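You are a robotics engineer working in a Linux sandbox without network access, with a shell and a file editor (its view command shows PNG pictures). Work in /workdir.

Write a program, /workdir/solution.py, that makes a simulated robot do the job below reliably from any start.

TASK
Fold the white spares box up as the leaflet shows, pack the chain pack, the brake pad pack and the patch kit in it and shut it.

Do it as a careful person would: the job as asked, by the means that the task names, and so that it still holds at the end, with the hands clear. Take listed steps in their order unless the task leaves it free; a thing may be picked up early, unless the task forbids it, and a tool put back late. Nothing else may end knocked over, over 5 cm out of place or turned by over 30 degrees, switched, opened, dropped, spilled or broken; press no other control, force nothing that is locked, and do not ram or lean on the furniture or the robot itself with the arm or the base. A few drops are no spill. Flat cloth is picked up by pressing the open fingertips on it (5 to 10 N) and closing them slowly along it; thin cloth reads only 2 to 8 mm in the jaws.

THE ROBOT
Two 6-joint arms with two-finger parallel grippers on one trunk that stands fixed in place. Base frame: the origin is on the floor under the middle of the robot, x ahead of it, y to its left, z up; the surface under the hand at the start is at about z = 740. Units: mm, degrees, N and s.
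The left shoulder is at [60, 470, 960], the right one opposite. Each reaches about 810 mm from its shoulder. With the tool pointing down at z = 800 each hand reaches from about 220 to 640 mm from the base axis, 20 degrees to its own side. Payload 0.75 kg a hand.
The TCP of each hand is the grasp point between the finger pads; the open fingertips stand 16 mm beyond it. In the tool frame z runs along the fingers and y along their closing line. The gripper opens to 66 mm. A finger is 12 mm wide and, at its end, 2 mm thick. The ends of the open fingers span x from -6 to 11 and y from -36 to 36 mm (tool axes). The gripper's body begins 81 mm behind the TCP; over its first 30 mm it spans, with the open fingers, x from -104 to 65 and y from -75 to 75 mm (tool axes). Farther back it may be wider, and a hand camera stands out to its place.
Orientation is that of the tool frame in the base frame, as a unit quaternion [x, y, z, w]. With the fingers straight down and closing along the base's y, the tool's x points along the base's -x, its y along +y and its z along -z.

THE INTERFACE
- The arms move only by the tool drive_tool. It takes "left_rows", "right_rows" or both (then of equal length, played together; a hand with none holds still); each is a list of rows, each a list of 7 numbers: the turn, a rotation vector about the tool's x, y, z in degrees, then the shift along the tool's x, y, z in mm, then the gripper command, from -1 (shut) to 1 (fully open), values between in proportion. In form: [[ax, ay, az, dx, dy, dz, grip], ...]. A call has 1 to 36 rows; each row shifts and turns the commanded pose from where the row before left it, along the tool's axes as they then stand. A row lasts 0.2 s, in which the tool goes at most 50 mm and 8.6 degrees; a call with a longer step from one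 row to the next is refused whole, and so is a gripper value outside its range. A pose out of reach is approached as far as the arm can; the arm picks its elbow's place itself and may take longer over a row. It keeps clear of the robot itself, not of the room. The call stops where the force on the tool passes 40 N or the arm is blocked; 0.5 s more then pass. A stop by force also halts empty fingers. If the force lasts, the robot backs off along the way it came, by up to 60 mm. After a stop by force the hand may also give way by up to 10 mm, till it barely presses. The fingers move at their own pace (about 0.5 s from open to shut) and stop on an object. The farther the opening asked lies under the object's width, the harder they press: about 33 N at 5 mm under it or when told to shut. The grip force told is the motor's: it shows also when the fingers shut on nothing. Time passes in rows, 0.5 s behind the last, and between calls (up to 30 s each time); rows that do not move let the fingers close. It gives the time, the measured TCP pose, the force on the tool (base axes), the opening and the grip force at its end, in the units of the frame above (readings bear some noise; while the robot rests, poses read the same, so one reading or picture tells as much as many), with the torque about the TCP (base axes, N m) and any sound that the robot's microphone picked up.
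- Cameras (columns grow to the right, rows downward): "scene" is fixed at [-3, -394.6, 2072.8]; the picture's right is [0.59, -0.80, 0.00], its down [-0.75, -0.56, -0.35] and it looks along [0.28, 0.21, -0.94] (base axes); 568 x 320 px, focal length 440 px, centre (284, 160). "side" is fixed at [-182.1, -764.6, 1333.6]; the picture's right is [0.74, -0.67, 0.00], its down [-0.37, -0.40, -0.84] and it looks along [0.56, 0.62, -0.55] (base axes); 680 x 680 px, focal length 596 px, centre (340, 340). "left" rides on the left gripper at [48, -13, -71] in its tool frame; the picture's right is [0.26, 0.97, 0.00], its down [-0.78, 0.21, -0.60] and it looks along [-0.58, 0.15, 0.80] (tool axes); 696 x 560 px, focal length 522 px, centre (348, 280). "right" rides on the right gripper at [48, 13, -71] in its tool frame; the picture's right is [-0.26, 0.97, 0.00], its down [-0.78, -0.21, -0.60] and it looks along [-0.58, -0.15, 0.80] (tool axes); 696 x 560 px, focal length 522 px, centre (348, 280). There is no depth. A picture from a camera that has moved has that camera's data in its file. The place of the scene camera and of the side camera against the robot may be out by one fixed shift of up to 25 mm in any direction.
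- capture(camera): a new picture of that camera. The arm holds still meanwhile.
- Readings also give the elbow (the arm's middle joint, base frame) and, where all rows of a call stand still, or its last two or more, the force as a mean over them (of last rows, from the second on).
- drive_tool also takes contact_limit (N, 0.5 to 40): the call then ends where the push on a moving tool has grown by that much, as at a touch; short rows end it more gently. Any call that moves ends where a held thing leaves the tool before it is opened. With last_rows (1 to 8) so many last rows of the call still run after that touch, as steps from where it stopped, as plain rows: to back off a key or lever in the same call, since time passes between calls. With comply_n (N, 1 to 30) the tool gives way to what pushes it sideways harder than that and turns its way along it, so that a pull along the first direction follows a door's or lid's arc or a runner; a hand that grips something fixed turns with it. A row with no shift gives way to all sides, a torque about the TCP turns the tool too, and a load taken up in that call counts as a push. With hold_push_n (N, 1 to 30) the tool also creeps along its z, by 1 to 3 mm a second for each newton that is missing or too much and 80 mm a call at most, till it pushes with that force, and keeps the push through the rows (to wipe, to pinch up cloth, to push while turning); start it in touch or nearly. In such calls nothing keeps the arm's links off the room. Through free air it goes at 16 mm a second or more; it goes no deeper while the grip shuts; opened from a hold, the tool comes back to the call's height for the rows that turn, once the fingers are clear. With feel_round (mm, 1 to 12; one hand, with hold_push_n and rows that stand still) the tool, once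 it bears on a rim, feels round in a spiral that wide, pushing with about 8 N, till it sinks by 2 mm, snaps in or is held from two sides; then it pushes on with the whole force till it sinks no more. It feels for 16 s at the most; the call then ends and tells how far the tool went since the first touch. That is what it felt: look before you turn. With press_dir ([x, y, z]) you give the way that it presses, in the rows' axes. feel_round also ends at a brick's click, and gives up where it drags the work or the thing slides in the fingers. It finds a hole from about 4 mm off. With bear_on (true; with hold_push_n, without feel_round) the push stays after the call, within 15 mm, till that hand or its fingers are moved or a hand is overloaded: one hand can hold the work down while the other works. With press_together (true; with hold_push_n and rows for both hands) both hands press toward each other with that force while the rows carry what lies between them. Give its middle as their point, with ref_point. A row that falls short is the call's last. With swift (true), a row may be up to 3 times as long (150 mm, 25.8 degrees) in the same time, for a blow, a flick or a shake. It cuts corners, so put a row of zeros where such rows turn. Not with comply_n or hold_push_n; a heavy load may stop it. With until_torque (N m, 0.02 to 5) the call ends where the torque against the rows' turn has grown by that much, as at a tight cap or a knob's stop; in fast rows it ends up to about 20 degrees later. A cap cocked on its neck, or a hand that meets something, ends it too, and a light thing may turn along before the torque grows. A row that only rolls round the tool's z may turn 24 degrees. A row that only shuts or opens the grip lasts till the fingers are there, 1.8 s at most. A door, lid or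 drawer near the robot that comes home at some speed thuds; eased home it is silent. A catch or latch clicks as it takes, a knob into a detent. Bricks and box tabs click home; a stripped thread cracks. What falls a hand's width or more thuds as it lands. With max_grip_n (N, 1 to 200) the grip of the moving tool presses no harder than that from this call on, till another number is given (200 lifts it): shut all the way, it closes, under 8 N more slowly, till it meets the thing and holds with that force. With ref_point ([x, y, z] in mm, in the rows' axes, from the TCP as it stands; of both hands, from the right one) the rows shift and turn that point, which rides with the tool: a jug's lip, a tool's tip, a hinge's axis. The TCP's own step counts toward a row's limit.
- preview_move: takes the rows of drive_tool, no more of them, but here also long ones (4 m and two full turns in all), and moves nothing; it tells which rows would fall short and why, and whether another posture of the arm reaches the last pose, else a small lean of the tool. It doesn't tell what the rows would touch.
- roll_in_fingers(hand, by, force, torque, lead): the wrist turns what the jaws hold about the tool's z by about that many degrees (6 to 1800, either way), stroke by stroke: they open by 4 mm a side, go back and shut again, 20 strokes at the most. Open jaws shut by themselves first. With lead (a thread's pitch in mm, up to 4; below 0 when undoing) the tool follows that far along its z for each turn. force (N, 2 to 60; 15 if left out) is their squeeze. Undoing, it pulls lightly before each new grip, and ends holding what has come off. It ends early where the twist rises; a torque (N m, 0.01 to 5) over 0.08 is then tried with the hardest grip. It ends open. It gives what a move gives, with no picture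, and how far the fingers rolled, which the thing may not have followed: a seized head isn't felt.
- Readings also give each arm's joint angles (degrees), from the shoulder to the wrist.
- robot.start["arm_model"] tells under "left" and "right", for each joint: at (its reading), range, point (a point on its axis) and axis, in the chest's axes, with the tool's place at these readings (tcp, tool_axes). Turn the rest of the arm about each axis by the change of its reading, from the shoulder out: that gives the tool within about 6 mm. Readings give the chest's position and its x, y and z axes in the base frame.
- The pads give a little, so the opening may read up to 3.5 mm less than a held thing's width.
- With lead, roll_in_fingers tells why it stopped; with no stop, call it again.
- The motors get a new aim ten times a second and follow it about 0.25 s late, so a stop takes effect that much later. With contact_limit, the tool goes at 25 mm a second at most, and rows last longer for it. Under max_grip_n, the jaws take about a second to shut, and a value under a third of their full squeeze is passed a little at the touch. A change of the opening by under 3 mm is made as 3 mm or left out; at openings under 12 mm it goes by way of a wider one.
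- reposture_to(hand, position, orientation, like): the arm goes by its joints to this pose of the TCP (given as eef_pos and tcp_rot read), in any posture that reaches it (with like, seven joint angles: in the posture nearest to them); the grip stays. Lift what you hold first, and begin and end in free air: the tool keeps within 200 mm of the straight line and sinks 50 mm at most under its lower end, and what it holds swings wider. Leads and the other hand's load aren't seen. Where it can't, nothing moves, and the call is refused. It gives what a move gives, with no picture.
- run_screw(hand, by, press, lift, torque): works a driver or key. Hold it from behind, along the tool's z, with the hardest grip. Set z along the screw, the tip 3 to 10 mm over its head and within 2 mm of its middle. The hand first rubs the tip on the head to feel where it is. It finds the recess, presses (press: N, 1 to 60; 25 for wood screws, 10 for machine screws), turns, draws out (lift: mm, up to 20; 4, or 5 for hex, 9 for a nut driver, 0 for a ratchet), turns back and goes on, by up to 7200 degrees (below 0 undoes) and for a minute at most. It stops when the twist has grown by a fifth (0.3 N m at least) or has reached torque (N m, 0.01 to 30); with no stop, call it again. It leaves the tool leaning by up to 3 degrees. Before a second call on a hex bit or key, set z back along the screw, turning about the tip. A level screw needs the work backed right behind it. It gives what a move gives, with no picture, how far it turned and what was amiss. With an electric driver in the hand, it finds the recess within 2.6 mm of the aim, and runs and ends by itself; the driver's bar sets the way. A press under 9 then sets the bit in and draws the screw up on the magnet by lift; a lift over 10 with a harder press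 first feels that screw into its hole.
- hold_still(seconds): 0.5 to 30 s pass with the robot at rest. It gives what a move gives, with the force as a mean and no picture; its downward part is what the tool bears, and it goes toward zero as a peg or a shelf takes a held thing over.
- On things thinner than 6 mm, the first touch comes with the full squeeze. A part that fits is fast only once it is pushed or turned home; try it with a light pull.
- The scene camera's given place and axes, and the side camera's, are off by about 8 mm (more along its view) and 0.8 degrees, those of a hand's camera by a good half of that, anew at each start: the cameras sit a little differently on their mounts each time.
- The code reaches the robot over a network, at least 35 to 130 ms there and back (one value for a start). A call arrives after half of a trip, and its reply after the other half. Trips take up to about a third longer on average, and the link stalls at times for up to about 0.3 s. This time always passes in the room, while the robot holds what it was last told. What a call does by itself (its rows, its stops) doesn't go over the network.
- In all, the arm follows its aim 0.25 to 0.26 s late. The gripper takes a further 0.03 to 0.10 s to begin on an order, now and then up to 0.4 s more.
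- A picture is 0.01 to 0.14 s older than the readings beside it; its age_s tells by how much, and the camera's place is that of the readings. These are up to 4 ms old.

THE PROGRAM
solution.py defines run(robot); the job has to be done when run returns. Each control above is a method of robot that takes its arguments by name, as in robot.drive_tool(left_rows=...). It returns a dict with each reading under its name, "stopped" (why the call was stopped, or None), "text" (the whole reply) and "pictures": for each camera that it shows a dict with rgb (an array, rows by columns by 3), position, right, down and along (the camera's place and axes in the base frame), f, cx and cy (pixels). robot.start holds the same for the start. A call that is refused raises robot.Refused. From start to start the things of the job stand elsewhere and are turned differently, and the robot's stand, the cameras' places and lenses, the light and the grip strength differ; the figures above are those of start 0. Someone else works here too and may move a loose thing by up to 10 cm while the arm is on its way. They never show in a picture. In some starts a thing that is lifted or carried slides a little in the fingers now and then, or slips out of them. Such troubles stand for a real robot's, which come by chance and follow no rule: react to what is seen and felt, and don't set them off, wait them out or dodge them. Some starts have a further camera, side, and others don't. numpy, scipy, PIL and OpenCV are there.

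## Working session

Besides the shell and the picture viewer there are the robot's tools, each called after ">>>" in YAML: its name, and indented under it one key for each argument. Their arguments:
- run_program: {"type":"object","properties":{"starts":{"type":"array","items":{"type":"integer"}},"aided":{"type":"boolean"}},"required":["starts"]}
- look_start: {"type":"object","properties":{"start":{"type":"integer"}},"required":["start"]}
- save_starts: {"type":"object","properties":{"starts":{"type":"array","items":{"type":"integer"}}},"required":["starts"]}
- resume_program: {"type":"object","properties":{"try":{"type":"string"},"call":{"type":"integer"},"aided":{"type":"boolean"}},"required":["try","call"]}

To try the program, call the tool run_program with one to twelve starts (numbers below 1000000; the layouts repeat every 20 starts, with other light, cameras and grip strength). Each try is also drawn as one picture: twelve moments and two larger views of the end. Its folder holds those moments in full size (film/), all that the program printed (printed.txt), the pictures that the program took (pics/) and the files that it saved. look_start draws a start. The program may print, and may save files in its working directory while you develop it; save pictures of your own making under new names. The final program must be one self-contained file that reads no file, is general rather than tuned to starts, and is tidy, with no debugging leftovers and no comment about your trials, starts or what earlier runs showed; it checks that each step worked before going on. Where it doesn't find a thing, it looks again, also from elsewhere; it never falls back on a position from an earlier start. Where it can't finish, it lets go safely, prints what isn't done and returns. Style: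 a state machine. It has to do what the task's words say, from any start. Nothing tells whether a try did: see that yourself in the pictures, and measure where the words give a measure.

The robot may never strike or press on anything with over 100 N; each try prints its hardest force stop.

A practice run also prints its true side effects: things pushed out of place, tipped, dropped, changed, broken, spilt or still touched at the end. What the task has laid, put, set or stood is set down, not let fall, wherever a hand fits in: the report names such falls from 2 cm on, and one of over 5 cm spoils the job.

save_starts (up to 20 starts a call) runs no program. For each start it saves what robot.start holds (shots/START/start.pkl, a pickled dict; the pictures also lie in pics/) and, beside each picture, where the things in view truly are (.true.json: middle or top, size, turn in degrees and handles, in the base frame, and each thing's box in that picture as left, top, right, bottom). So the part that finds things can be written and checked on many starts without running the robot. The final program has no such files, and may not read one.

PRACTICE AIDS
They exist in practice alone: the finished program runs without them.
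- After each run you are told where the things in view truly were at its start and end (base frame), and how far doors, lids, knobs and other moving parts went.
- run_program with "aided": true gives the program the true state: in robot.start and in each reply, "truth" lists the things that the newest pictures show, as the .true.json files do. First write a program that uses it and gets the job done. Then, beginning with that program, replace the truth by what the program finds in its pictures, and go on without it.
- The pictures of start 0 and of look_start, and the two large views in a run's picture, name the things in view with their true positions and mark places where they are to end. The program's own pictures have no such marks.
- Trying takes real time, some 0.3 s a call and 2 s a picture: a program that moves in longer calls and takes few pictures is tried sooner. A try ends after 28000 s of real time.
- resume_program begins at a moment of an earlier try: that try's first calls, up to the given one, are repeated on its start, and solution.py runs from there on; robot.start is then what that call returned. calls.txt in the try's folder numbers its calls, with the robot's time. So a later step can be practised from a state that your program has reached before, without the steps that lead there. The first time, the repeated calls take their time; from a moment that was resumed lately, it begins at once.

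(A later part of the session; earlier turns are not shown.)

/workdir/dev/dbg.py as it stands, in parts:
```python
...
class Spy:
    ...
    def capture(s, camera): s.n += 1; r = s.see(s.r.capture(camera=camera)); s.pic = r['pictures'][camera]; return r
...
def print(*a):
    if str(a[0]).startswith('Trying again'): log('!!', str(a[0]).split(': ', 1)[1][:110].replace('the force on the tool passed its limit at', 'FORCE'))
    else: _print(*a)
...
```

```bash
cd /workdir; cat dev/d_sight.py
```

```text
# ---------------------------------------------------------------- keeping track of the box

SAFE = BENCH + 115              # fingertips at this height pass over everything but the raised lid


class Sight:
    """What is believed of the box, of the arms' joint offsets and of the scene camera's errors."""

    def __init__(self, body):
        self.body = body
        doubts = np.r_[500, 500, 0.5, 0.05, 0.05, 180, np.full(len(CREASES), 0.1),
                       np.tile(vec(0.6, 1.0, 1.0, 2.5, 2.5, 2.5), 2), 15, 15, 18, 0.8, 0.8, 0.8]
        self.values, self.covariance = np.zeros(len(doubts)), np.diag(doubts ** 2)
        self.values[:3] = 400, -200, BENCH
        self.mounts, self.guesses = dict(MOUNT), []
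        self.last_q = {hand: arm.read_q for hand, arm in body.arms.items()}

    @property
    def box(self):
        return box_of(self.values)

    def doubt(self, name):
        k = [BOX_VALUES.index(value) for value in creases_of(name)]
        return np.sqrt(self.covariance[np.ix_(k, k)].sum())

    def doubtful(self):
        return [name for name in CREASES if self.doubt(name) > 3 and name != "rim"]

    def headroom(self):
        """A height at which fingertips pass over the box."""
        return max(SAFE, place(self.box, EDGE_PANEL, EDGE_FLAT)[:, 2].max() + 45)

    def expect(self, name, value, doubt):
        """Forgets what was known of a value of the box in favour of this guess."""
        k = BOX_VALUES.index(name)
        self.covariance[k], self.covariance[:, k] = 0, 0
        self.values[k], self.covariance[k, k] = value, doubt ** 2

    def loosen(self, name, doubt):
        k = BOX_VALUES.index(name)
        self.covariance[k, k] += doubt ** 2

    def either(self, creases, *outcomes):
        """Takes these creases to stand in one of several ways, each given by their angles and one doubt."""
        self.guesses = [[(name, angle, doubt) for name, angle in zip(creases, angles)] for *angles, doubt in outcomes]
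        self.assume(self.guesses[0])
        if len(outcomes) == 1:
            self.guesses = []

    def assume(self, guess):
        self.values, self.covariance = self.values.copy(), self.covariance.copy()
        for expected in guess:
            self.expect(*expected)
        return self

    def stirred(self, shift, turn):
        """Allows for the box having slid by about this much, and for its bent creases having crept."""
        for name, doubt in (("x", shift), ("y", shift), ("yaw", turn)):
            self.loosen(name, doubt)
        for name in CREASES:
            if abs(self.box[name]) > 3 and self.doubt(name) < 2:
                self.loosen(name, 0.8)

    def learn_mount(self, hand):
        picture = self.body.robot.capture(camera=hand)["pictures"][hand]
        mount, share = find_mount(hand, picture, self.body.arms[hand].gap)
        if share > 0.6:
            self.mounts[hand] = mount
        return share > 0.6

    def view(self, camera):
        """A new picture, posed as believed, with the robot masked out."""
        picture = self.body.robot.capture(camera=camera)["pictures"][camera]
        if camera in HANDS:
            arm = self.body.arms[camera]
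            p, R = chain(camera, arm.q)[:2]
            turn, place_in_tool = self.mounts[camera]
            view = View(picture, R @ turn, p + R @ place_in_tool, (0.4, 0.15), p)
            view.basis = jacobian(camera, arm.q)
            self.drift(camera)
        else:
            error = self.values[OF_CAMERA[camera]]
            axes = np.column_stack([picture[key] for key in ("right", "down", "along")])
            view = View(picture, from_rotvec(error[3:]) @ axes, picture["position"] + error[:3], (0.3, 0.02))
            view.basis = np.eye(6)
        view.camera = camera
        for hand, arm in self.body.arms.items():
            p, R = chain(hand, arm.q)[:2]
            parts = gripper_parts(hand, arm.gap)
            if hand == camera:
                view.hide([part @ R.T + p for part in parts[:4]], 8)
            else:
                view.hide([part @ R.T + p for part in parts] + arm_parts(hand, arm.q), 10 if camera in HANDS else 4)
        return view

    def drift(self, hand):
        """The offsets change a little with the posture."""
        q = self.body.arms[hand].read_q
        k = np.arange(len(self.values))[OF_CAMERA[hand]]
        self.covariance[k, k] += (min(1.0, abs(q - self.last_q[hand]).max() / 40) * vec(0.05, 0.1, 0.1, 0.3, 0.3, 0.3)) ** 2
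        self.last_q[hand] = q

    def best_fit(self, views):
        """Fits the views from several starts: places on the bench first, then angles of each doubtful crease."""
        def fitted(start, reaches=(12, 6, 3)):
            return Fit(self.values, self.covariance, views, start, reaches)

        def better(best, fits):
            return max([best] + fits, key=lambda fit: fit.merit)
        best = better(fitted(self.values), [fitted(self.values, (24, 12, 6, 3))])
        for view in views:
            own = OF_CAMERA[view.camera]
            astray = np.sqrt(np.diag(view.basis @ self.covariance[own, own] @ view.basis.T))
            shift = np.hypot(max(self.doubt("x"), self.doubt("y")), astray[:3].max() + 3 * astray[3:].max())
            if best.share < 0.85 or best.count < 25 or shift > 20:
                reach, turn = min(200, 6 + 3 * shift), min(180, 2 + 3 * np.hypot(self.doubt("yaw"), astray[5]))
                view.correct(np.zeros(6))
                start = self.values.copy()
                start[[0, 1, 5]] += search_bench(self.box, view, reach, turn, np.clip(reach / 12, 2.5, 12))
                best = better(best, [fitted(start), fitted(start, (24, 12, 6, 3))])
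        for name in self.doubtful() * (1 if best.share > 0.8 else 2):
            k = BOX_VALUES.index(name)
            angles = self.values[k] + self.doubt(name) * np.linspace(-3, 3, 1 + 2 * int(np.ceil(self.doubt(name) / 3)))
            lowest = -45 if name.endswith("ear") else -8
            starts = [np.r_[best.values[:k], angle, best.values[k + 1:]] for angle in angles if lowest < angle < 125]
            best = better(best, [fitted(start, (8, 4, 3)) for start in starts])
        return better(best, [fitted(best.values, (6, 3))])

    def look(self, *cameras, least=40):
        """Updates the belief from new pictures. True if they bear it out, False if they don't, None if they show too little."""
        views = [self.view(camera) for camera in cameras]
        fits = [(copy.copy(self).assume(guess).best_fit(views), guess) for guess in self.guesses or [[]]]
        fit, best = max(fits, key=lambda pair: pair[0].merit)
        belied = [(name, fit.box[name], 9) for name in CREASES if name != "rim" and fit.belies(name)]
        self.healed = None; self.belied = belied #dev
        if belied and fit.share > 0.5:
            freer = copy.copy(self).assume(best + belied).best_fit(views)
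            self.healed = (fit, freer) #dev
            astray = any(abs(freer.box[name] - angle) > 7 and freer.bears_out(name) for name, angle, _ in belied)
            if astray and freer.count > fit.count + 12 and freer.merit > fit.merit + 20:
                log('HEAL', *(SHORT.get(b[0], b[0]) for b in belied)) #dev
                fit, best = freer, best + belied
        self.fit = fit #dev
        if len(fits) > 1: log('merits', *(f'{f.merit:.0f}' for f, _ in fits)) #dev
        if fit.count < least or fit.share < 0.68:
            return False if fit.sought >= 30 and fit.share < 0.5 else None
        rivals = [guess for other, guess in fits if other is not fit and other.merit > fit.merit - 15]
        self.assume(best)
        self.guesses = rivals and rivals + [best]
        unseen = [(name, self.box[name], self.doubt(name)) for name in self.doubtful() if not fit.bears_out(name)]
        self.values, self.covariance = fit.values, fit.covariance
        self.assume(unseen)
        for hand, arm in self.body.arms.items():
            arm.recalibrate(self.values[OF_CAMERA[hand]])
        return True


def viewpoint(hand, target, heading, tilt, distance):
    """An open hand whose camera looks at a target along a heading, past the fingertips."""
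    turn, place_in_tool = MOUNT[hand]
    R = frame(heading * sin(tilt) - EZ * cos(tilt), np.cross(EZ, heading))
    return Pose(target + R @ (TIP - place_in_tool - distance * turn @ unit((0, -0.2, 1))), R, FULL_GAP)


class Lookout:
    """Takes the hands' cameras to where they show the box."""

    def __init__(self, body, sight):
        self.body, self.sight, self.arms = body, sight, body.arms
        self.pressing = set()

    def go(self, hand, poses):
        """Goes to the first of these poses that is within easy reach."""
        pose = next((pose for pose in poses if self.arms[hand].strain([pose]) < 40), None)
        if pose is None:
            return False
        aim = self.arms[hand].aim
        if np.linalg.norm(pose.tip() - aim.tip()) > 30 or abs(pose.R - aim.R).max() > 0.15 or aim.grip < FULL_GAP:
            self.body.travel(hand, pose, self.sight.headroom() if hand == "right" else SAFE)
        return True

    def stand_by(self, hand):
        """Takes a hand out of the other's way, to where it watches the box from the front or from behind."""
        middle = np.clip(self.sight.box.origin, (320, -300, BENCH + 20), (430, -100, BENCH + 20))
        if hand == "left":
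            self.go(hand, [viewpoint(hand, middle - 60 * EY, -EY, 32, 560)])
        else:
            self.go(hand, [viewpoint(hand, middle, EY, 15, distance) for distance in (430, 400)])

    def survey(self):
        """Finds the blank, and learns from it where the hands and their cameras truly are."""
        sight = self.sight
        for hand in HANDS:
            self.body.anchor(hand)
        found = sight.look("scene")
        for hand in HANDS:
            if not sight.learn_mount(hand):
                self.stand_by(hand)
                sight.learn_mount(hand)
        for hand in HANDS:
            if not found:
                self.stand_by(hand)
                found = sight.look("scene")
        if not found and not sight.look("right"):
            raise Setback("the blank is not to be seen")
        sight.look("right")
        self.stand_by("right")
        sight.look("right")
        for u, v, spin in ((0, 190, 0), (-40, 200, 70), (0, 200, -60)):
            tip = sight.box.at(u, v, 150)
            if self.go("left", [Pose(tip, leaning("left", tip, tilt, spin), FULL_GAP) for tilt in (22, 32)]):
                sight.look("left")
        self.stand_by("left")
        for u, v, spin in ((20, 60, 90), (20, -120, -80), (-40, 0, 0)):
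            tip = sight.box.at(u, v, 170)
            if self.go("right", [Pose(tip, rot(EZ, spin) @ DOWN, FULL_GAP), Pose(tip, leaning("right", tip, 25), FULL_GAP)]):
                sight.look("right")

    def inspect(self):
        """Looks, from further sides if need be, until the box's place and the angles of its creases are known."""
        sight, misses = self.sight, 0
        if "left" not in self.pressing:
            self.stand_by("left")
        for heading in (None, 45, 135, 90, 0, 180):
            if heading is not None:
                panel = (sight.doubtful() + ["base"])[0] if not misses else "base"
                target = middle_of(sight.box, panel)
                distance = 300 + 50 * (panel == "base") + max(0, sight.headroom() - target[2] - 130)
                poses = [viewpoint("right", target, rot(EZ, heading) @ EX, tilt, distance) for tilt in (12, 0, 25)]
                if not self.go("right", poses):
                    continue
            seen = sight.look(*(hand for hand in HANDS if hand not in self.pressing), *["scene"] * (misses > 0))
            if seen and not sight.doubtful() and not sight.guesses:
                return
            misses = 0 if seen else misses + 1
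            if misses:
                sight.stirred(12 * misses ** 2, 3 * misses ** 2)
            for name in CREASES if misses == 2 else ():
                if sight.box[name] > 3 and name != "rim":
                    sight.loosen(name, 8)
        if misses:
            raise Setback("the box is not to be made out")
        sight.guesses = []
        sight.assume([(name, sight.box[name], 2) for name in sight.doubtful()])
```

```bash
cd /workdir; cat dev/y0.py dev/y1.py dev/y2.py dev/z.py; cat dev/peek.py.txt
```

```text
PARK=Pose(vec(300,250,950),DOWN,66)
class Job:
    def __init__(s, robot):
        s.body = Body(robot); s.sight = Sight(s.body); s.arms = s.body.arms; s.folds = Folds(s.body, s.sight); s.folds.job = s
    def survey(job):
        S, body = job.sight, job.body
        S.look('scene',(200,180,12),(6,3,2)); [S.learn_mount(h) for h in HANDS]; S.look('right',(56,9,8),(32,16,8,4,3))
        [body.anchor(h) for h in HANDS]
        for u,v,spin in ((0,190,0),(-40,200,70),(0,200,-60)):
            tip=S.box.at(u,v,150); body.travel('left',Pose(tip,leaning('left',tip,22,spin),66),890); S.look('left',(24,4,6))
        body.travel('left',PARK,900)
        for u,v,spin in ((20,60,90),(20,-120,-80),(-40,0,0)):
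            body.travel('right',Pose(S.box.at(u,v,170),rot(EZ,spin)@DOWN,66),900)
            S.look('right',(24,4,6))
def attempt(job,f,*a):
    r=job.body.robot; body=job.body
    try: f(*a)
    except Setback as e:
        log('!!',str(e)[:70])
        for h in HANDS:
            p=body.arms[h].pose()
            if p.tip()[2]<830:
                p=Pose(p.tip(),p.R,p.gap,grip=min(66,p.gap+15)); body.work(h,p,p.shifted(-p.R[:,2]*50),max_grip_n=200); body.anchor(h)
        job.sight.stirred(10,2)
    flush(f.__name__[:5],a[0],'->',r.T.get(a[0]) if isinstance(a[0],str) else brief(r.T))
def recentre(job,target=STATION,tol=12,yaw=0):
    T=job.body.robot.T
    off=np.hypot(T['x']-target[0],T['y']-target[1])>tol
    if max(T['far side'],T['near side'])>55:
        if off or abs(T['yaw']-yaw)>5: attempt(job,job.folds.carry,*target,yaw)
    elif off: attempt(job,job.folds.shove,target)
PARKS={'left':PARK,'right':Pose(vec(330,-440,900),DOWN,66)}
def park(job,h):
    if np.linalg.norm(job.arms[h].aim.tip()-PARKS[h].tip())>20: job.body.travel(h,PARKS[h],890)
def st_front(job):
    F=job.folds; T=job.body.robot.T
    park(job,'left')
    for k in range(5):
        if T['rim']+T['inner']<13: attempt(job,F.thumb_stroke,'inner')
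    F.pin((0,115),'front',0,(25,18),20); F.lever_inner_wall(100,-42); F.lift_off('right'); flush(brief(T))
    F.pin((0,-28),'base',36,(26,18)); F.lever_inner_wall(156,0); F.lift_off('right'); flush(brief(T)); park(job,'left')
    for k in range(5):
        if T['front']<26: attempt(job,F.thumb_stroke,'front')
    checkpoint(job,'front')
    recentre(job,vec(345,-134),8,-3)
    F.pin((0,-28),'base',36,(26,18)); F.roll_front(); F.lift_off('right'); flush(); park(job,'left')
    checkpoint(job,'rolled')
    return T['rim']>80
def st_flaps(job):
    F=job.folds; T=job.body.robot.T
    for name,place,yaw,up in (('far wing',vec(400,-140),-18,88),('near wing',vec(400,-140),6,88),('flap',vec(380,-140),0,0)):
        recentre(job,place,25,yaw)
        for k in range(9):
            if T[name]<36: attempt(job,F.thumb_stroke,name)
            elif T[name]<up: attempt(job,F.fold_over,name,160)
    recentre(job,vec(345,-125),10,-3); park(job,'right')
    checkpoint(job,'flaps')
    return min(T['far wing'],T['near wing'])>85
def st_raise(job):
    F=job.folds; T=job.body.robot.T
    F.hold_down('left',(0,20),tilts=(20,25),spins=(145,-145)); F.lift_lid(); F.raise_lid(); F.lift_off('left',100); flush(); checkpoint(job,'raised')
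    return T['back']>40
def in_box(job):
    T=job.body.robot.T; b=Box(x=T['x'],y=T['y'],yaw=T['yaw'])
    return ' '.join(f"{n[:5]}{(b.R.T@(vec(*t['centre'])-b.origin)).round()}{wrap(2*(t['yaw']-T['yaw']-90))/2:.0f}/{t['tilt']}" for n in PACKS for t in [job.body.robot.things.get(n)] if t)
def st_pack(job):
    P=Packing(job.body,job.sight); P.observe()
    for n in PACKS:
        tilt=P.pick(n,BERTHS[n]); P.put(n,tilt,BERTHS[n]); LOG.clear()
    P.inventory(); flush(in_box(job)); checkpoint(job,'packed'); return True
PARK=Pose(vec(300,250,950),DOWN,66)
class Job:
    def __init__(s, robot):
        s.body = Body(robot); s.sight = Sight(s.body); s.arms = s.body.arms; s.folds = Folds(s.body, s.sight); s.folds.job = s
    def survey(job):
        S, body = job.sight, job.body
        S.look('scene',(200,180,12),(6,3,2)); [S.learn_mount(h) for h in HANDS]; S.look('right',(56,9,8),(32,16,8,4,3))
        [body.anchor(h) for h in HANDS]
        for u,v,spin in ((0,190,0),(-40,200,70),(0,200,-60)):
            tip=S.box.at(u,v,150); body.travel('left',Pose(tip,leaning('left',tip,22,spin),66),890); S.look('left',(24,4,6))
        body.travel('left',PARK,900)
        for u,v,spin in ((20,60,90),(20,-120,-80),(-40,0,0)):
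            body.travel('right',Pose(S.box.at(u,v,170),rot(EZ,spin)@DOWN,66),900)
            S.look('right',(24,4,6))
def attempt(job,f,*a):
    r=job.body.robot; body=job.body
    try: f(*a)
    except Setback as e:
        log('!!',str(e)[:70])
        for h in HANDS:
            p=body.arms[h].pose()
            if p.tip()[2]<830:
                p=Pose(p.tip(),p.R,p.gap,grip=min(66,p.gap+15)); body.work(h,p,p.shifted(-p.R[:,2]*50),max_grip_n=200); body.anchor(h)
        job.sight.stirred(10,2)
    flush(f.__name__[:5],a[0],'->',r.T.get(a[0]) if isinstance(a[0],str) else brief(r.T))
def recentre(job,target=STATION,tol=12,yaw=0):
    T=job.body.robot.T
    off=np.hypot(T['x']-target[0],T['y']-target[1])>tol
    if max(T['far side'],T['near side'])>55:
        if off or abs(T['yaw']-yaw)>5: attempt(job,job.folds.carry,*target,yaw)
    elif off: attempt(job,job.folds.shove,target)
PARKS={'left':PARK,'right':Pose(vec(330,-440,900),DOWN,66)}
def park(job,h):
    if np.linalg.norm(job.arms[h].aim.tip()-PARKS[h].tip())>20: job.body.travel(h,PARKS[h],890)
def st_front(job):
    F=job.folds; T=job.body.robot.T
    park(job,'left')
    for k in range(5):
        if T['rim']+T['inner']<13: attempt(job,F.thumb_stroke,'inner')
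    F.pin((0,115),'front',0,(25,18),20); F.lever_inner_wall(100,-42); F.lift_off('right'); flush(brief(T))
    F.pin((0,-28),'base',36,(26,18)); F.lever_inner_wall(156,0); F.lift_off('right'); flush(brief(T)); park(job,'left')
    for k in range(5):
        if T['front']<26: attempt(job,F.thumb_stroke,'front')
    checkpoint(job,'front')
    recentre(job,vec(345,-134),8,-3)
    F.pin((0,-28),'base',36,(26,18)); F.roll_front(); F.lift_off('right'); flush(); park(job,'left')
    checkpoint(job,'rolled')
    return T['rim']>80
def st_flaps(job):
    F=job.folds; T=job.body.robot.T
    for name,place,yaw,up in (('far wing',vec(400,-140),-18,88),('near wing',vec(400,-140),6,88),('flap',vec(380,-140),0,0)):
        recentre(job,place,25,yaw)
        for k in range(9):
            if T[name]<36: attempt(job,F.thumb_stroke,name)
            elif T[name]<up: attempt(job,F.fold_over,name,160)
    recentre(job,vec(345,-125),10,-3); park(job,'right')
    checkpoint(job,'flaps')
    return min(T['far wing'],T['near wing'])>85
def st_raise(job):
    F=job.folds; T=job.body.robot.T
    F.hold_down('left',(0,20),tilts=(20,25),spins=(145,-145)); F.lift_lid(); F.raise_lid(); F.lift_off('left',100); flush(); checkpoint(job,'raised')
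    return T['back']>40
def in_box(job):
    T=job.body.robot.T; b=Box(x=T['x'],y=T['y'],yaw=T['yaw'])
    return ' '.join(f"{n[:5]}{(b.R.T@(vec(*t['centre'])-b.origin)).round()}{wrap(2*(t['yaw']-T['yaw']-90))/2:.0f}/{t['tilt']}" for n in PACKS for t in [job.body.robot.things.get(n)] if t)
def st_pack(job):
    P=Packing(job.body,job.sight); P.observe()
    for n in PACKS:
        tilt=P.pick(n,BERTHS[n]); P.put(n,tilt,BERTHS[n]); LOG.clear()
    P.inventory(); flush(in_box(job)); checkpoint(job,'packed'); return True
def run(robot):
    job=Job(Spy(robot)); watch(job); r=job.body.robot; F=job.folds; body=job.body
    restore(job); T=r.T; r.capture(camera='scene'); take_truth(job)
    try:
        attempt(job,F.fold_over,'flap',119)
        recentre(job,vec(345,-125),10,-3); park(job,'right'); checkpoint(job,'flaps')
        if st_raise(job) or T['back']>25:
            st_pack(job); park(job,'left'); F.shut_lid()
    finally: flush()
class Job:
    def __init__(s, robot):
        s.body = Body(robot); s.sight = Sight(s.body); s.arms = s.body.arms
    def survey(job):
        S, body = job.sight, job.body
        S.look('scene',(200,180,12),(6,3,2)); [S.learn_mount(h) for h in HANDS]; S.look('right',(56,9,8),(32,16,8,4,3))
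        [body.anchor(h) for h in HANDS]
        body.move('left',Pose(vec(330,230,960),DOWN,66))
        for u,v,spin in ((20,60,90),(20,-120,-80),(-40,0,0)):
            body.travel('right',Pose(S.box.at(u,v,170),rot(EZ,spin)@DOWN,66),900)
            S.look('right',(24,4,6))

    def over_crease(self, name, poses):
        """Brings the right hand over the easiest place for these poses on a crease, looks, and returns its hinge."""
        arm = self.arms["right"]
        ways = [(along, flip, slant) for along in GRASP_AT[name] for flip in (1, -1) for slant in (0, 10, -10)]
        costs = [arm.strain(poses(Hinge(self.sight.box, name, *way))) + 4 * abs(way[2]) + abs(way[0]) / 3 for way in ways]
        if min(costs) == np.inf:
            raise Setback(f"the {name} is out of reach")
        way = ways[int(np.argmin(costs))]; log(f'[{min(costs):.0f}',*way,']')
        self.body.travel("right", poses(Hinge(self.sight.box, name, *way))[0].shifted(100 * EZ), BENCH + 110)
        self.sight.look("right")
        return Hinge(self.sight.box, name, *way)

    def where(self,H,name):
        arm=self.arms['right']; d=[arm.pose().tip(f)-H.origin for f in (H.inner,H.outer)]
        log(f"{self.body.robot.T[name]:.0f}/g{arm.gap:.0f}/A{d[0]@H.out:.0f}/F{arm.force[2]:.0f}")

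    def thumb_up(self, name):
        arm, work, length = self.arms["right"], self.body.work, LENGTH[name]
        inset, top, press, pull = min(9, (FULL_GAP - length) / 2), 44, 20, PULL
        hinge = self.over_crease(name, lambda h: [h.thumb(inset, LEVEL, FULL_GAP), h.thumb(inset, top, 40)])
        angle = self.sight.box[name]
        self.sight.stirred(8, 2)
        self.body.move("right", *(hinge.thumb(inset, LEVEL, FULL_GAP, h, pace=pace) for h, pace in ((25, 20), (8, 8))))
        work("right", hinge.thumb(inset, LEVEL, FULL_GAP, pace=4), hinge.thumb(inset, LEVEL, FULL_GAP, press=press))
        for _ in range(3):
            gap = gap_on_edge(length, inset, angle, LEVEL)
            work("right", *[hinge.thumb(inset, LEVEL, gap, 0, press, pull, grip=0)] * 3, max_grip_n=SQ); log('|'); self.where(hinge,name)
            leans = np.linspace(LEVEL, top, 9)[1:]
            gaps = [arm.gap - gap + gap_on_edge(length, inset, angle, lean) for lean in leans]
            work("right", *(hinge.thumb(inset, lean, g, 0, press, pull, grip=0) for lean, g in zip(leans, gaps))); self.where(hinge,name)
            held = arm.gap > gaps[-1] - 8
            work("right", hinge.thumb(inset, top, arm.gap, press=6, grip=0), hinge.thumb(inset, top - 12, min(FULL_GAP, arm.gap + 14), press=8),
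                 hinge.thumb(inset, 10, FULL_GAP, press=10), hinge.thumb(inset, LEVEL, FULL_GAP, press=press if held else 0), max_grip_n=200)
            angle = self.body.robot.T[name]
            if not held or angle > 45:
                break
        self.body.move("right", hinge.thumb(inset, LEVEL, FULL_GAP, 70))
        self.sight.expect(name, angle, 5)

    def fold_over(self, name, goal):
        def poses(hinge):
            inset, path, _ = fold_over_path(LENGTH[name], self.sight.box[name], goal)
            return [hinge.thumb(inset, lean, gap, press=16) for lean, gap in [(0, FULL_GAP)] + path]
        hinge = self.over_crease(name, poses)
        inset, path, peak = fold_over_path(LENGTH[name], self.sight.box[name], goal); log(f'a{inset:.0f} pk{peak:.0f}')
        self.sight.stirred(8, 2)
        self.body.move("right", *(hinge.thumb(inset, 0, FULL_GAP, h, pace=pace) for h, pace in ((60, 20), (8, 12))))
        self.body.work("right", hinge.thumb(inset, 0, FULL_GAP, pace=4), *poses(hinge), poses(hinge)[-1], max_grip_n=200); self.where(hinge,name)
        back = [hinge.thumb(inset, lean, gap, press=8) for lean, gap in path[-2::-2] + [(0, FULL_GAP)]]
        self.body.work("right", *back)
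        self.body.move("right", hinge.thumb(inset, 0, FULL_GAP, 70))
        self.sight.expect(name, sprung_back(peak), 5)
PULL,SQ=7,13
def attempt(job,f,name,*a):
    r=job.body.robot; body=job.body
    try: f(name,*a)
    except Setback as e: log(str(e)[:90]); body.move('right',body.arms['right'].pose().shifted(EZ*60)); body.anchor('right'); job.sight.stirred(10,2)
    job.sight.expect(name,r.T[name],5)
    flush(name,'->',r.T[name])

def run(robot):
    job=self=Job(Spy(robot)); watch(job); r=job.body.robot; body=job.body; restore(job)
    for name in ('near side','far side'):
        arm, work, length = self.arms["right"], self.body.work, LENGTH[name]
        inset, top, press, pull = min(9, (FULL_GAP - length) / 2), 44, 20, PULL
        hinge = self.over_crease(name, lambda h: [h.thumb(inset, LEVEL, FULL_GAP), h.thumb(inset, top, 40)])
        def rep():
            r.capture(camera='right'); d=[arm.pose().tip(f)-hinge.origin for f in (hinge.inner,hinge.outer)]
            e=to_rotvec(arm.pose().R@arm.aim.R.T)
            print(r.n,f"{r.T[name]:.0f} g{arm.gap:.1f} N{arm.squeeze:.0f} A{d[0]@hinge.out:.1f},{d[0][2]+1.5:.1f},{d[0]@hinge.axis:.1f} B{d[1]@hinge.out:.1f},{d[1][2]+1.5:.1f}",arm.force,e,f"x{r.T['x']:.1f} t{r.T['tilt']}")
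        self.body.move("right", *(hinge.thumb(inset, LEVEL, FULL_GAP, h, pace=pace) for h, pace in ((25, 20), (8, 8))))
        work("right", hinge.thumb(inset, LEVEL, FULL_GAP, pace=4), hinge.thumb(inset, LEVEL, FULL_GAP, press=press)); rep()
        gap = gap_on_edge(length, inset, 0, LEVEL)
        work("right", *[hinge.thumb(inset, LEVEL, gap, 0, press, pull, grip=0)] * 3, max_grip_n=SQ); rep()
        for lean in (3,9,15,21,27):
            work("right", hinge.thumb(inset, lean, arm.gap, 0, press, pull, grip=0)); rep()
        self.body.move("right", hinge.thumb(inset, 10, FULL_GAP, 70)); job.sight.stirred(8,2)
STOP='done'
def run(robot):
    s = robot.start
    print(s["text"][:1500])
    for t in s.get("truth") or []:
        if 'box' in t['name'] and 'leaflet' not in t['name']: print(t['name'][16:], t.get('now', (t.get('centre'), t.get('yaw'))), end='; ')
```

```bash
cd /workdir; cat > solution.py <<'EOF'
def run(robot):
    s = robot.start
    print(s["text"][:1300])
    for c in ("scene", "left", "right"):
        r = robot.capture(camera=c)
        print(c, end=': ')
        for t in r.get("truth") or []:
            if 'leaflet' not in t['name'] and 'board' not in t['name']: print(t['name'].replace('white spares box',''), t.get('now', (t.get('centre'), t.get('yaw'), t.get('tilt'))), end='; ')
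        print()
EOF
ls runs | tail -3
```

```text
130_start248
130_start249
130_start250
```

>>> resume_program:
  try: "130_start248"
  call: 540
  aided: true

```text
start 248: the program ran to its end; ended at 1272 s after 3 calls; force stops 1, the hardest at 40 N; side effects: spares box lid is still touched; spares box flap is still touched; picture: runs/131_start248/film.png
truly, at the start (base frame, mm): white spares box middle [397.0, -220.0, 741.0], turned 176.0 degrees; chain pack middle [465.0, 96.0, 759.0], turned -95.0 degrees; white spares box inside top [397.0, -221.0, 743.0], turned 176.0 degrees; brake pad pack middle [377.0, 106.0, 758.0], turned -98.0 degrees; patch kit middle [293.0, 116.0, 758.0], turned -102.0 degrees; white spares box right front ear middle [281.0, -105.0, 741.0], turned to -0.0 degrees (shut 90.0, open 0.0); spares board middle [377.0, 106.0, 744.0], turned -96.0 degrees; white spares box front wall middle [404.0, -112.0, 741.0], turned to -0.0 degrees (shut 90.0, open 0.0); white spares box wall top middle [406.0, -82.0, 741.0], turned to -0.0 degrees (shut 90.0, open 0.0); white spares box inner wall middle [408.0, -52.0, 741.0], turned to -0.0 degrees (shut 90.0, open 0.0); white spares box right side middle [274.0, -212.0, 741.0], turned to 0.0 degrees (shut 90.0, open 0.0); white spares box left front ear middle [527.0, -120.0, 741.0], turned to -0.0 degrees (shut 90.0, open 0.0); white spares box right back ear middle [268.0, -319.0, 741.0], turned to 0.0 degrees (shut 90.0, open 0.0); white spares box back wall middle [390.0, -328.0, 741.0], turned to -0.0 degrees (shut 90.0, open 0.0); white spares box left side middle [520.0, -227.0, 741.0], turned to 0.0 degrees (shut 90.0, open 0.0); white spares box left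 back ear middle [513.0, -335.0, 741.0], turned to 0.0 degrees (shut 90.0, open 0.0)
truly, at the end (base frame, mm): white spares box middle [351.0, -120.0, 741.0], turned 177.0 degrees; chain pack middle [409.0, -125.0, 753.0], turned -93.0 degrees; white spares box inside top [350.0, -122.0, 743.0], turned 177.0 degrees; brake pad pack middle [301.0, -110.0, 752.0], turned -91.0 degrees; patch kit middle [354.0, -117.0, 752.0], turned -91.0 degrees; white spares box wall top middle [354.0, -42.0, 794.0], turned to 95.0 degrees (shut 90.0, open 0.0); white spares box lid flap middle [354.0, -50.0, 818.0], turned to 93.1 degrees (shut 90.0, open 0.0); white spares box lid middle [350.0, -128.0, 817.0], turned to 72.4 degrees (shut 90.0, open 0.0); white spares box front wall middle [354.0, -39.0, 768.0], turned to 89.5 degrees (shut 90.0, open 0.0); white spares box inner wall middle [354.0, -46.0, 768.0], turned to 84.2 degrees (shut 90.0, open 0.0); white spares box left front ear middle [421.0, -45.0, 768.0], turned to 89.6 degrees (shut 90.0, open 0.0); white spares box right front ear middle [287.0, -39.0, 768.0], turned to 89.6 degrees (shut 90.0, open 0.0); white spares box right lid wing middle [260.0, -115.0, 798.0], turned to 93.7 degrees (shut 90.0, open 0.0); white spares box left lid wing middle [441.0, -123.0, 798.0], turned to 93.6 degrees (shut 90.0, open 0.0); white spares box right side middle [254.0, -116.0, 768.0], turned to 89.8 degrees (shut 90.0, open 0.0); white spares box left side middle [447.0, -125.0, 768.0], turned to 89.8 degrees (shut 90.0, open 0.0)
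truly, parts that move: white spares box right front ear turns from 90 (shut) to 0 (open) degrees: -0 at the start, -19.9 to 151.7 on the way, 89.6 at the end; white spares box front wall turns from 90 (shut) to 0 (open) degrees: -0 at the start, -2 to 90.6 on the way, 89.5 at the end; white spares box wall top turns from 90 (shut) to 0 (open) degrees: -0 at the start, -0.1 to 134.4 on the way, 95 at the end; white spares box inner wall turns from 90 (shut) to 0 (open) degrees: -0 at the start, -0 to 106.7 on the way, 84.2 at the end; white spares box right side turns from 90 (shut) to 0 (open) degrees: 0 at the start, 0 to 144.9 on the way, 89.8 at the end; white spares box left front ear turns from 90 (shut) to 0 (open) degrees: -0 at the start, -23.9 to 150.6 on the way, 89.6 at the end; white spares box right back ear turns from 90 (shut) to 0 (open) degrees: 0 at the start, -20.2 to 157.4 on the way, 91.9 at the end; white spares box back wall turns from 90 (shut) to 0 (open) degrees: -0 at the start, -0.7 to 90.5 on the way, 90.5 at the end
time_s: 1271.7
left_eef_pos: [365.6, -25.5, 814.1]
left_tcp_rot: [-0.675, 0.68, -0.197, -0.206]
left_wrist_force: [-1.0, 1.8, 0.2]
left_wrist_torque: [-0.05, -0.01, 0.03]
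left_finger_gap: 30.1
left_grip_force: 0.1
left_joint angles: [51.4, 41.5, 0.0, 81.7, 36.7, 36.1, 114.8]
left_elbow: [212.0, 279.9, 1145.2]
right_eef_pos: [372.6, -107.7, 853.2]
right_tcp_rot: [0.674, 0.547, 0.372, -0.329]
right_wrist_force: [-3.0, -4.3, 3.2]
right_wrist_torque: [-0.01, 0.07, 0.11]
right_finger_gap: 29.9
right_grip_force: 1.3
right_joint angles: [34.0, 25.0, 0.0, 122.2, 109.8, 41.7, 38.6]
right_elbow: [210.0, -369.0, 1207.0]
left joints allow a turn about the tool's z of: [290.0, -60.0]
right joints allow a turn about the tool's z of: [130.0, -210.0]
chest position: [-0.2, -0.3, 960.1]
chest axes: [[1.0, 0.0, 0.0002], [0.0, 1.0, 0.0001], [-0.0002, -0.0001, 1.0]]
stops so far: 1, the hardest at 40 N
stopped in row 10 (right hand): the force on the tool passed its limit at 40 N (the readings are from after the stop); the commanded pose is now the measured one
scene:  ([351.0, -120.0, 741.0], 177.0, 0); chain pack ([409.0, -125.0, 753.0], -93.0, 0);  inside (None, 177.0, None); brake pad pack ([301.0, -110.0, 752.0], -91.0, 0); patch kit ([354.0, -117.0, 752.0], -91.0, 0);  wall top 95.0;  lid flap 93.1;  lid 72.4;  front wall 89.5;  inner wall 84.2;  left front ear 89.6;  right front ear 89.6;  right lid wing 93.7;  left lid wing 93.6;  right side 89.8;  left side 89.8; 
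left:  ([351.0, -120.0, 741.0], 177.0, 0); chain pack ([409.0, -125.0, 753.0], -93.0, 0);  inside (None, 177.0, None); brake pad pack ([301.0, -110.0, 752.0], -91.0, 0); patch kit ([354.0, -117.0, 752.0], -91.0, 0);  wall top 95.0;  lid flap 93.1;  lid 72.4;  front wall 89.5;  inner wall 84.2;  left front ear 89.6;  right front ear 89.6;  right lid wing 93.7;  left lid wing 93.6;  right side 89.8;  left side 89.8; 
right:  ([351.0, -120.0, 741.0], 177.0, 0); chain pack ([409.0, -125.0, 753.0], -93.0, 0);  inside (None, 177.0, None); brake pad pack ([301.0, -110.0, 752.0], -91.0, 0); patch kit ([354.0, -117.0, 752.0], -91.0, 0);  wall top 95.0;  lid flap 93.1;  lid 72.4;  front wall 89.5;  inner wall 84.2;  left front ear 89.6;  right front ear 89.6;  right lid wing 93.7;  left lid wing 93.6;  right side 89.8;  left side 89.8;
```

```bash
cd /workdir; cat > solution.py <<'EOF'
def run(robot):
    s = robot.start
    print([s[k] for k in ("left_eef_pos","left_wrist_force","right_eef_pos","right_wrist_force")])
    robot.capture(camera="left")
    r = robot.capture(camera="scene")
    for t in r.get("truth") or []:
        if t['name'].endswith(('box','lid','flap','back wall')): print(t['name'].replace('white spares box',''), t.get('now'), t.get('centre'), t.get('pivot'), end='; ')
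EOF
sed -n 1,60p dev/a_geom.py
```

```text
"""Folds a roll-end mailer box from its flat blank, packs three spares in it and shuts it.

A hinged model of the blank is fitted to the edges in the pictures, together with the offsets of the arms' joints.
Each crease is bent well past its right angle and held there, since card springs back. The state machine, Job,
checks the fitted box before each step and repeats what has not worked.
"""
import copy
import re
from collections import Counter
from itertools import product

import cv2
import numpy as np
from scipy.ndimage import map_coordinates
from scipy.spatial.transform import Rotation


# ---------------------------------------------------------------- geometry

def vec(*values):
    return np.array(values, float)


EX, EY, EZ = np.eye(3)
BENCH = 740.0


def unit(v):
    v = np.asarray(v, float)
    return v / np.maximum(np.linalg.norm(v, axis=-1, keepdims=True), 1e-9)


def cos(degrees):
    return np.cos(np.radians(degrees))


def sin(degrees):
    return np.sin(np.radians(degrees))


def wrap(degrees):
    return (degrees + 180) % 360 - 180


def rot(axis, degrees):
    x, y, z = axis
    k = np.array([[0, -z, y], [z, 0, -x], [-y, x, 0]])
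    return np.eye(3) + sin(degrees) * k + (1 - cos(degrees)) * k @ k


def from_rotvec(v):
    return rot(unit(v), np.linalg.norm(v))


def to_rotvec(R):
    return Rotation.from_matrix(R).as_rotvec(degrees=True)


def frame(z, y):
    """The tool's axes for fingers that point along z and close along y."""
```

>>> resume_program:
  try: "130_start248"
  call: 539
  aided: true

```text
start 248: the program ran to its end; ended at 1269 s after 2 calls; force stops 0; side effects: spares box lid is still touched; spares box flap is still touched; picture: runs/132_start248/film.png
truly, at the start (base frame, mm): white spares box middle [397.0, -220.0, 741.0], turned 176.0 degrees; chain pack middle [465.0, 96.0, 759.0], turned -95.0 degrees; white spares box inside top [397.0, -221.0, 743.0], turned 176.0 degrees; brake pad pack middle [377.0, 106.0, 758.0], turned -98.0 degrees; patch kit middle [293.0, 116.0, 758.0], turned -102.0 degrees; white spares box right front ear middle [281.0, -105.0, 741.0], turned to -0.0 degrees (shut 90.0, open 0.0); spares board middle [377.0, 106.0, 744.0], turned -96.0 degrees; white spares box front wall middle [404.0, -112.0, 741.0], turned to -0.0 degrees (shut 90.0, open 0.0); white spares box wall top middle [406.0, -82.0, 741.0], turned to -0.0 degrees (shut 90.0, open 0.0); white spares box inner wall middle [408.0, -52.0, 741.0], turned to -0.0 degrees (shut 90.0, open 0.0); white spares box right side middle [274.0, -212.0, 741.0], turned to 0.0 degrees (shut 90.0, open 0.0); white spares box left front ear middle [527.0, -120.0, 741.0], turned to -0.0 degrees (shut 90.0, open 0.0); white spares box right back ear middle [268.0, -319.0, 741.0], turned to 0.0 degrees (shut 90.0, open 0.0); white spares box back wall middle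 [390.0, -328.0, 741.0], turned to -0.0 degrees (shut 90.0, open 0.0); white spares box left side middle [520.0, -227.0, 741.0], turned to 0.0 degrees (shut 90.0, open 0.0); white spares box left back ear middle [513.0, -335.0, 741.0], turned to 0.0 degrees (shut 90.0, open 0.0)
truly, at the end (base frame, mm): white spares box middle [345.0, -127.0, 741.0], turned 179.0 degrees; chain pack middle [403.0, -131.0, 753.0], turned -91.0 degrees; white spares box inside top [345.0, -129.0, 743.0], turned 179.0 degrees; brake pad pack middle [295.0, -118.0, 752.0], turned -89.0 degrees; patch kit middle [349.0, -123.0, 752.0], turned -90.0 degrees; white spares box lid flap middle [346.0, -59.0, 819.0], turned to 86.9 degrees (shut 90.0, open 0.0); white spares box lid middle [344.0, -139.0, 817.0], turned to 76.6 degrees (shut 90.0, open 0.0); white spares box wall top middle [347.0, -49.0, 795.0], turned to 84.9 degrees (shut 90.0, open 0.0); white spares box inner wall middle [346.0, -53.0, 769.0], turned to 94.3 degrees (shut 90.0, open 0.0); white spares box front wall middle [347.0, -46.0, 768.0], turned to 89.5 degrees (shut 90.0, open 0.0); white spares box left front ear middle [414.0, -51.0, 768.0], turned to 89.6 degrees (shut 90.0, open 0.0); white spares box right front ear middle [279.0, -47.0, 768.0], turned to 89.6 degrees (shut 90.0, open 0.0); white spares box right lid wing middle [254.0, -128.0, 799.0], turned to 93.8 degrees (shut 90.0, open 0.0); white spares box left lid wing middle [435.0, -132.0, 799.0], turned to 93.6 degrees (shut 90.0, open 0.0); white spares box right side middle [248.0, -125.0, 768.0], turned to 89.1 degrees (shut 90.0, open 0.0); white spares box left side middle [441.0, -130.0, 768.0], turned to 89.6 degrees (shut 90.0, open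 0.0)
truly, parts that move: white spares box right front ear turns from 90 (shut) to 0 (open) degrees: -0 at the start, -19.9 to 151.7 on the way, 89.6 at the end; white spares box front wall turns from 90 (shut) to 0 (open) degrees: -0 at the start, -2 to 90.6 on the way, 89.5 at the end; white spares box wall top turns from 90 (shut) to 0 (open) degrees: -0 at the start, -0.1 to 134.4 on the way, 84.9 at the end; white spares box inner wall turns from 90 (shut) to 0 (open) degrees: -0 at the start, -0 to 106.7 on the way, 94.3 at the end; white spares box right side turns from 90 (shut) to 0 (open) degrees: 0 at the start, 0 to 144.9 on the way, 89.1 at the end; white spares box left front ear turns from 90 (shut) to 0 (open) degrees: -0 at the start, -23.9 to 150.6 on the way, 89.6 at the end; white spares box right back ear turns from 90 (shut) to 0 (open) degrees: 0 at the start, -20.2 to 157.4 on the way, 91.9 at the end; white spares box back wall turns from 90 (shut) to 0 (open) degrees: -0 at the start, -0.7 to 90.5 on the way, 90.5 at the end
[[354.2, -43.9, 847.1], [-3.9, 8.1, 1.0], [364.3, -119.1, 854.4], [-2.2, -2.1, 0.3]]
 None [345.0, -127.0, 741.0] None;  lid flap 86.9 [346.0, -59.0, 819.0] [346.0, -67.0, 840.0];  lid 76.6 [344.0, -139.0, 817.0] [343.0, -213.0, 794.0];
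```

>>> resume_program:
  try: "130_start248"
  call: 538
  aided: true

```text
start 248: the program ran to its end; ended at 1266 s after 2 calls; force stops 0; side effects: spares box lid is still touched; picture: runs/133_start248/film.png
truly, at the start (base frame, mm): white spares box middle [397.0, -220.0, 741.0], turned 176.0 degrees; chain pack middle [465.0, 96.0, 759.0], turned -95.0 degrees; white spares box inside top [397.0, -221.0, 743.0], turned 176.0 degrees; brake pad pack middle [377.0, 106.0, 758.0], turned -98.0 degrees; patch kit middle [293.0, 116.0, 758.0], turned -102.0 degrees; white spares box right front ear middle [281.0, -105.0, 741.0], turned to -0.0 degrees (shut 90.0, open 0.0); spares board middle [377.0, 106.0, 744.0], turned -96.0 degrees; white spares box front wall middle [404.0, -112.0, 741.0], turned to -0.0 degrees (shut 90.0, open 0.0); white spares box wall top middle [406.0, -82.0, 741.0], turned to -0.0 degrees (shut 90.0, open 0.0); white spares box inner wall middle [408.0, -52.0, 741.0], turned to -0.0 degrees (shut 90.0, open 0.0); white spares box right side middle [274.0, -212.0, 741.0], turned to 0.0 degrees (shut 90.0, open 0.0); white spares box left front ear middle [527.0, -120.0, 741.0], turned to -0.0 degrees (shut 90.0, open 0.0); white spares box right back ear middle [268.0, -319.0, 741.0], turned to 0.0 degrees (shut 90.0, open 0.0); white spares box back wall middle [390.0, -328.0, 741.0], turned to -0.0 degrees (shut 90.0, open 0.0); white spares box left side middle [520.0, -227.0, 741.0], turned to 0.0 degrees (shut 90.0, open 0.0); white spares box left back ear middle [513.0, -335.0, 741.0], turned to 0.0 degrees (shut 90.0, open 0.0)
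truly, at the end (base frame, mm): white spares box middle [346.0, -115.0, 741.0], turned 178.0 degrees; chain pack middle [404.0, -121.0, 753.0], turned -93.0 degrees; white spares box inside top [345.0, -117.0, 743.0], turned 178.0 degrees; brake pad pack middle [296.0, -106.0, 752.0], turned -90.0 degrees; patch kit middle [349.0, -113.0, 752.0], turned -91.0 degrees; white spares box lid middle [345.0, -124.0, 821.0], turned to 69.4 degrees (shut 90.0, open 0.0); white spares box lid flap middle [349.0, -39.0, 830.0], turned to 71.0 degrees (shut 90.0, open 0.0); white spares box wall top middle [349.0, -37.0, 795.0], turned to 84.9 degrees (shut 90.0, open 0.0); white spares box front wall middle [349.0, -34.0, 768.0], turned to 89.5 degrees (shut 90.0, open 0.0); white spares box inner wall middle [349.0, -41.0, 769.0], turned to 94.3 degrees (shut 90.0, open 0.0); white spares box right lid wing middle [255.0, -111.0, 803.0], turned to 93.9 degrees (shut 90.0, open 0.0); white spares box left lid wing middle [436.0, -118.0, 803.0], turned to 93.7 degrees (shut 90.0, open 0.0); white spares box right front ear middle [281.0, -34.0, 768.0], turned to 89.6 degrees (shut 90.0, open 0.0); white spares box left front ear middle [416.0, -40.0, 768.0], turned to 89.6 degrees (shut 90.0, open 0.0); white spares box back wall middle [342.0, -197.0, 768.0], turned to 90.5 degrees (shut 90.0, open 0.0); white spares box right side middle [249.0, -111.0, 768.0], turned to 89.1 degrees (shut 90.0, open 0.0)
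truly, parts that move: white spares box right front ear turns from 90 (shut) to 0 (open) degrees: -0 at the start, -19.9 to 151.7 on the way, 89.6 at the end; white spares box front wall turns from 90 (shut) to 0 (open) degrees: -0 at the start, -2 to 90.6 on the way, 89.5 at the end; white spares box wall top turns from 90 (shut) to 0 (open) degrees: -0 at the start, -0.1 to 134.4 on the way, 84.9 at the end; white spares box inner wall turns from 90 (shut) to 0 (open) degrees: -0 at the start, -0 to 106.7 on the way, 94.3 at the end; white spares box right side turns from 90 (shut) to 0 (open) degrees: 0 at the start, 0 to 144.9 on the way, 89.1 at the end; white spares box left front ear turns from 90 (shut) to 0 (open) degrees: -0 at the start, -23.9 to 150.6 on the way, 89.6 at the end; white spares box right back ear turns from 90 (shut) to 0 (open) degrees: 0 at the start, -20.2 to 157.4 on the way, 91.9 at the end; white spares box back wall turns from 90 (shut) to 0 (open) degrees: -0 at the start, -0.7 to 90.5 on the way, 90.5 at the end
[[354.2, -3.2, 859.8], [-0.5, 0.7, 0.5], [364.2, -119.3, 854.4], [-2.6, -2.6, 0.5]]
 None [346.0, -115.0, 741.0] None;  lid 69.4 [345.0, -124.0, 821.0] [342.0, -196.0, 794.0];  lid flap 71.0 [349.0, -39.0, 830.0] [348.0, -53.0, 847.0];  back wall 90.5 [342.0, -197.0, 768.0] [342.0, -197.0, 741.0];
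```

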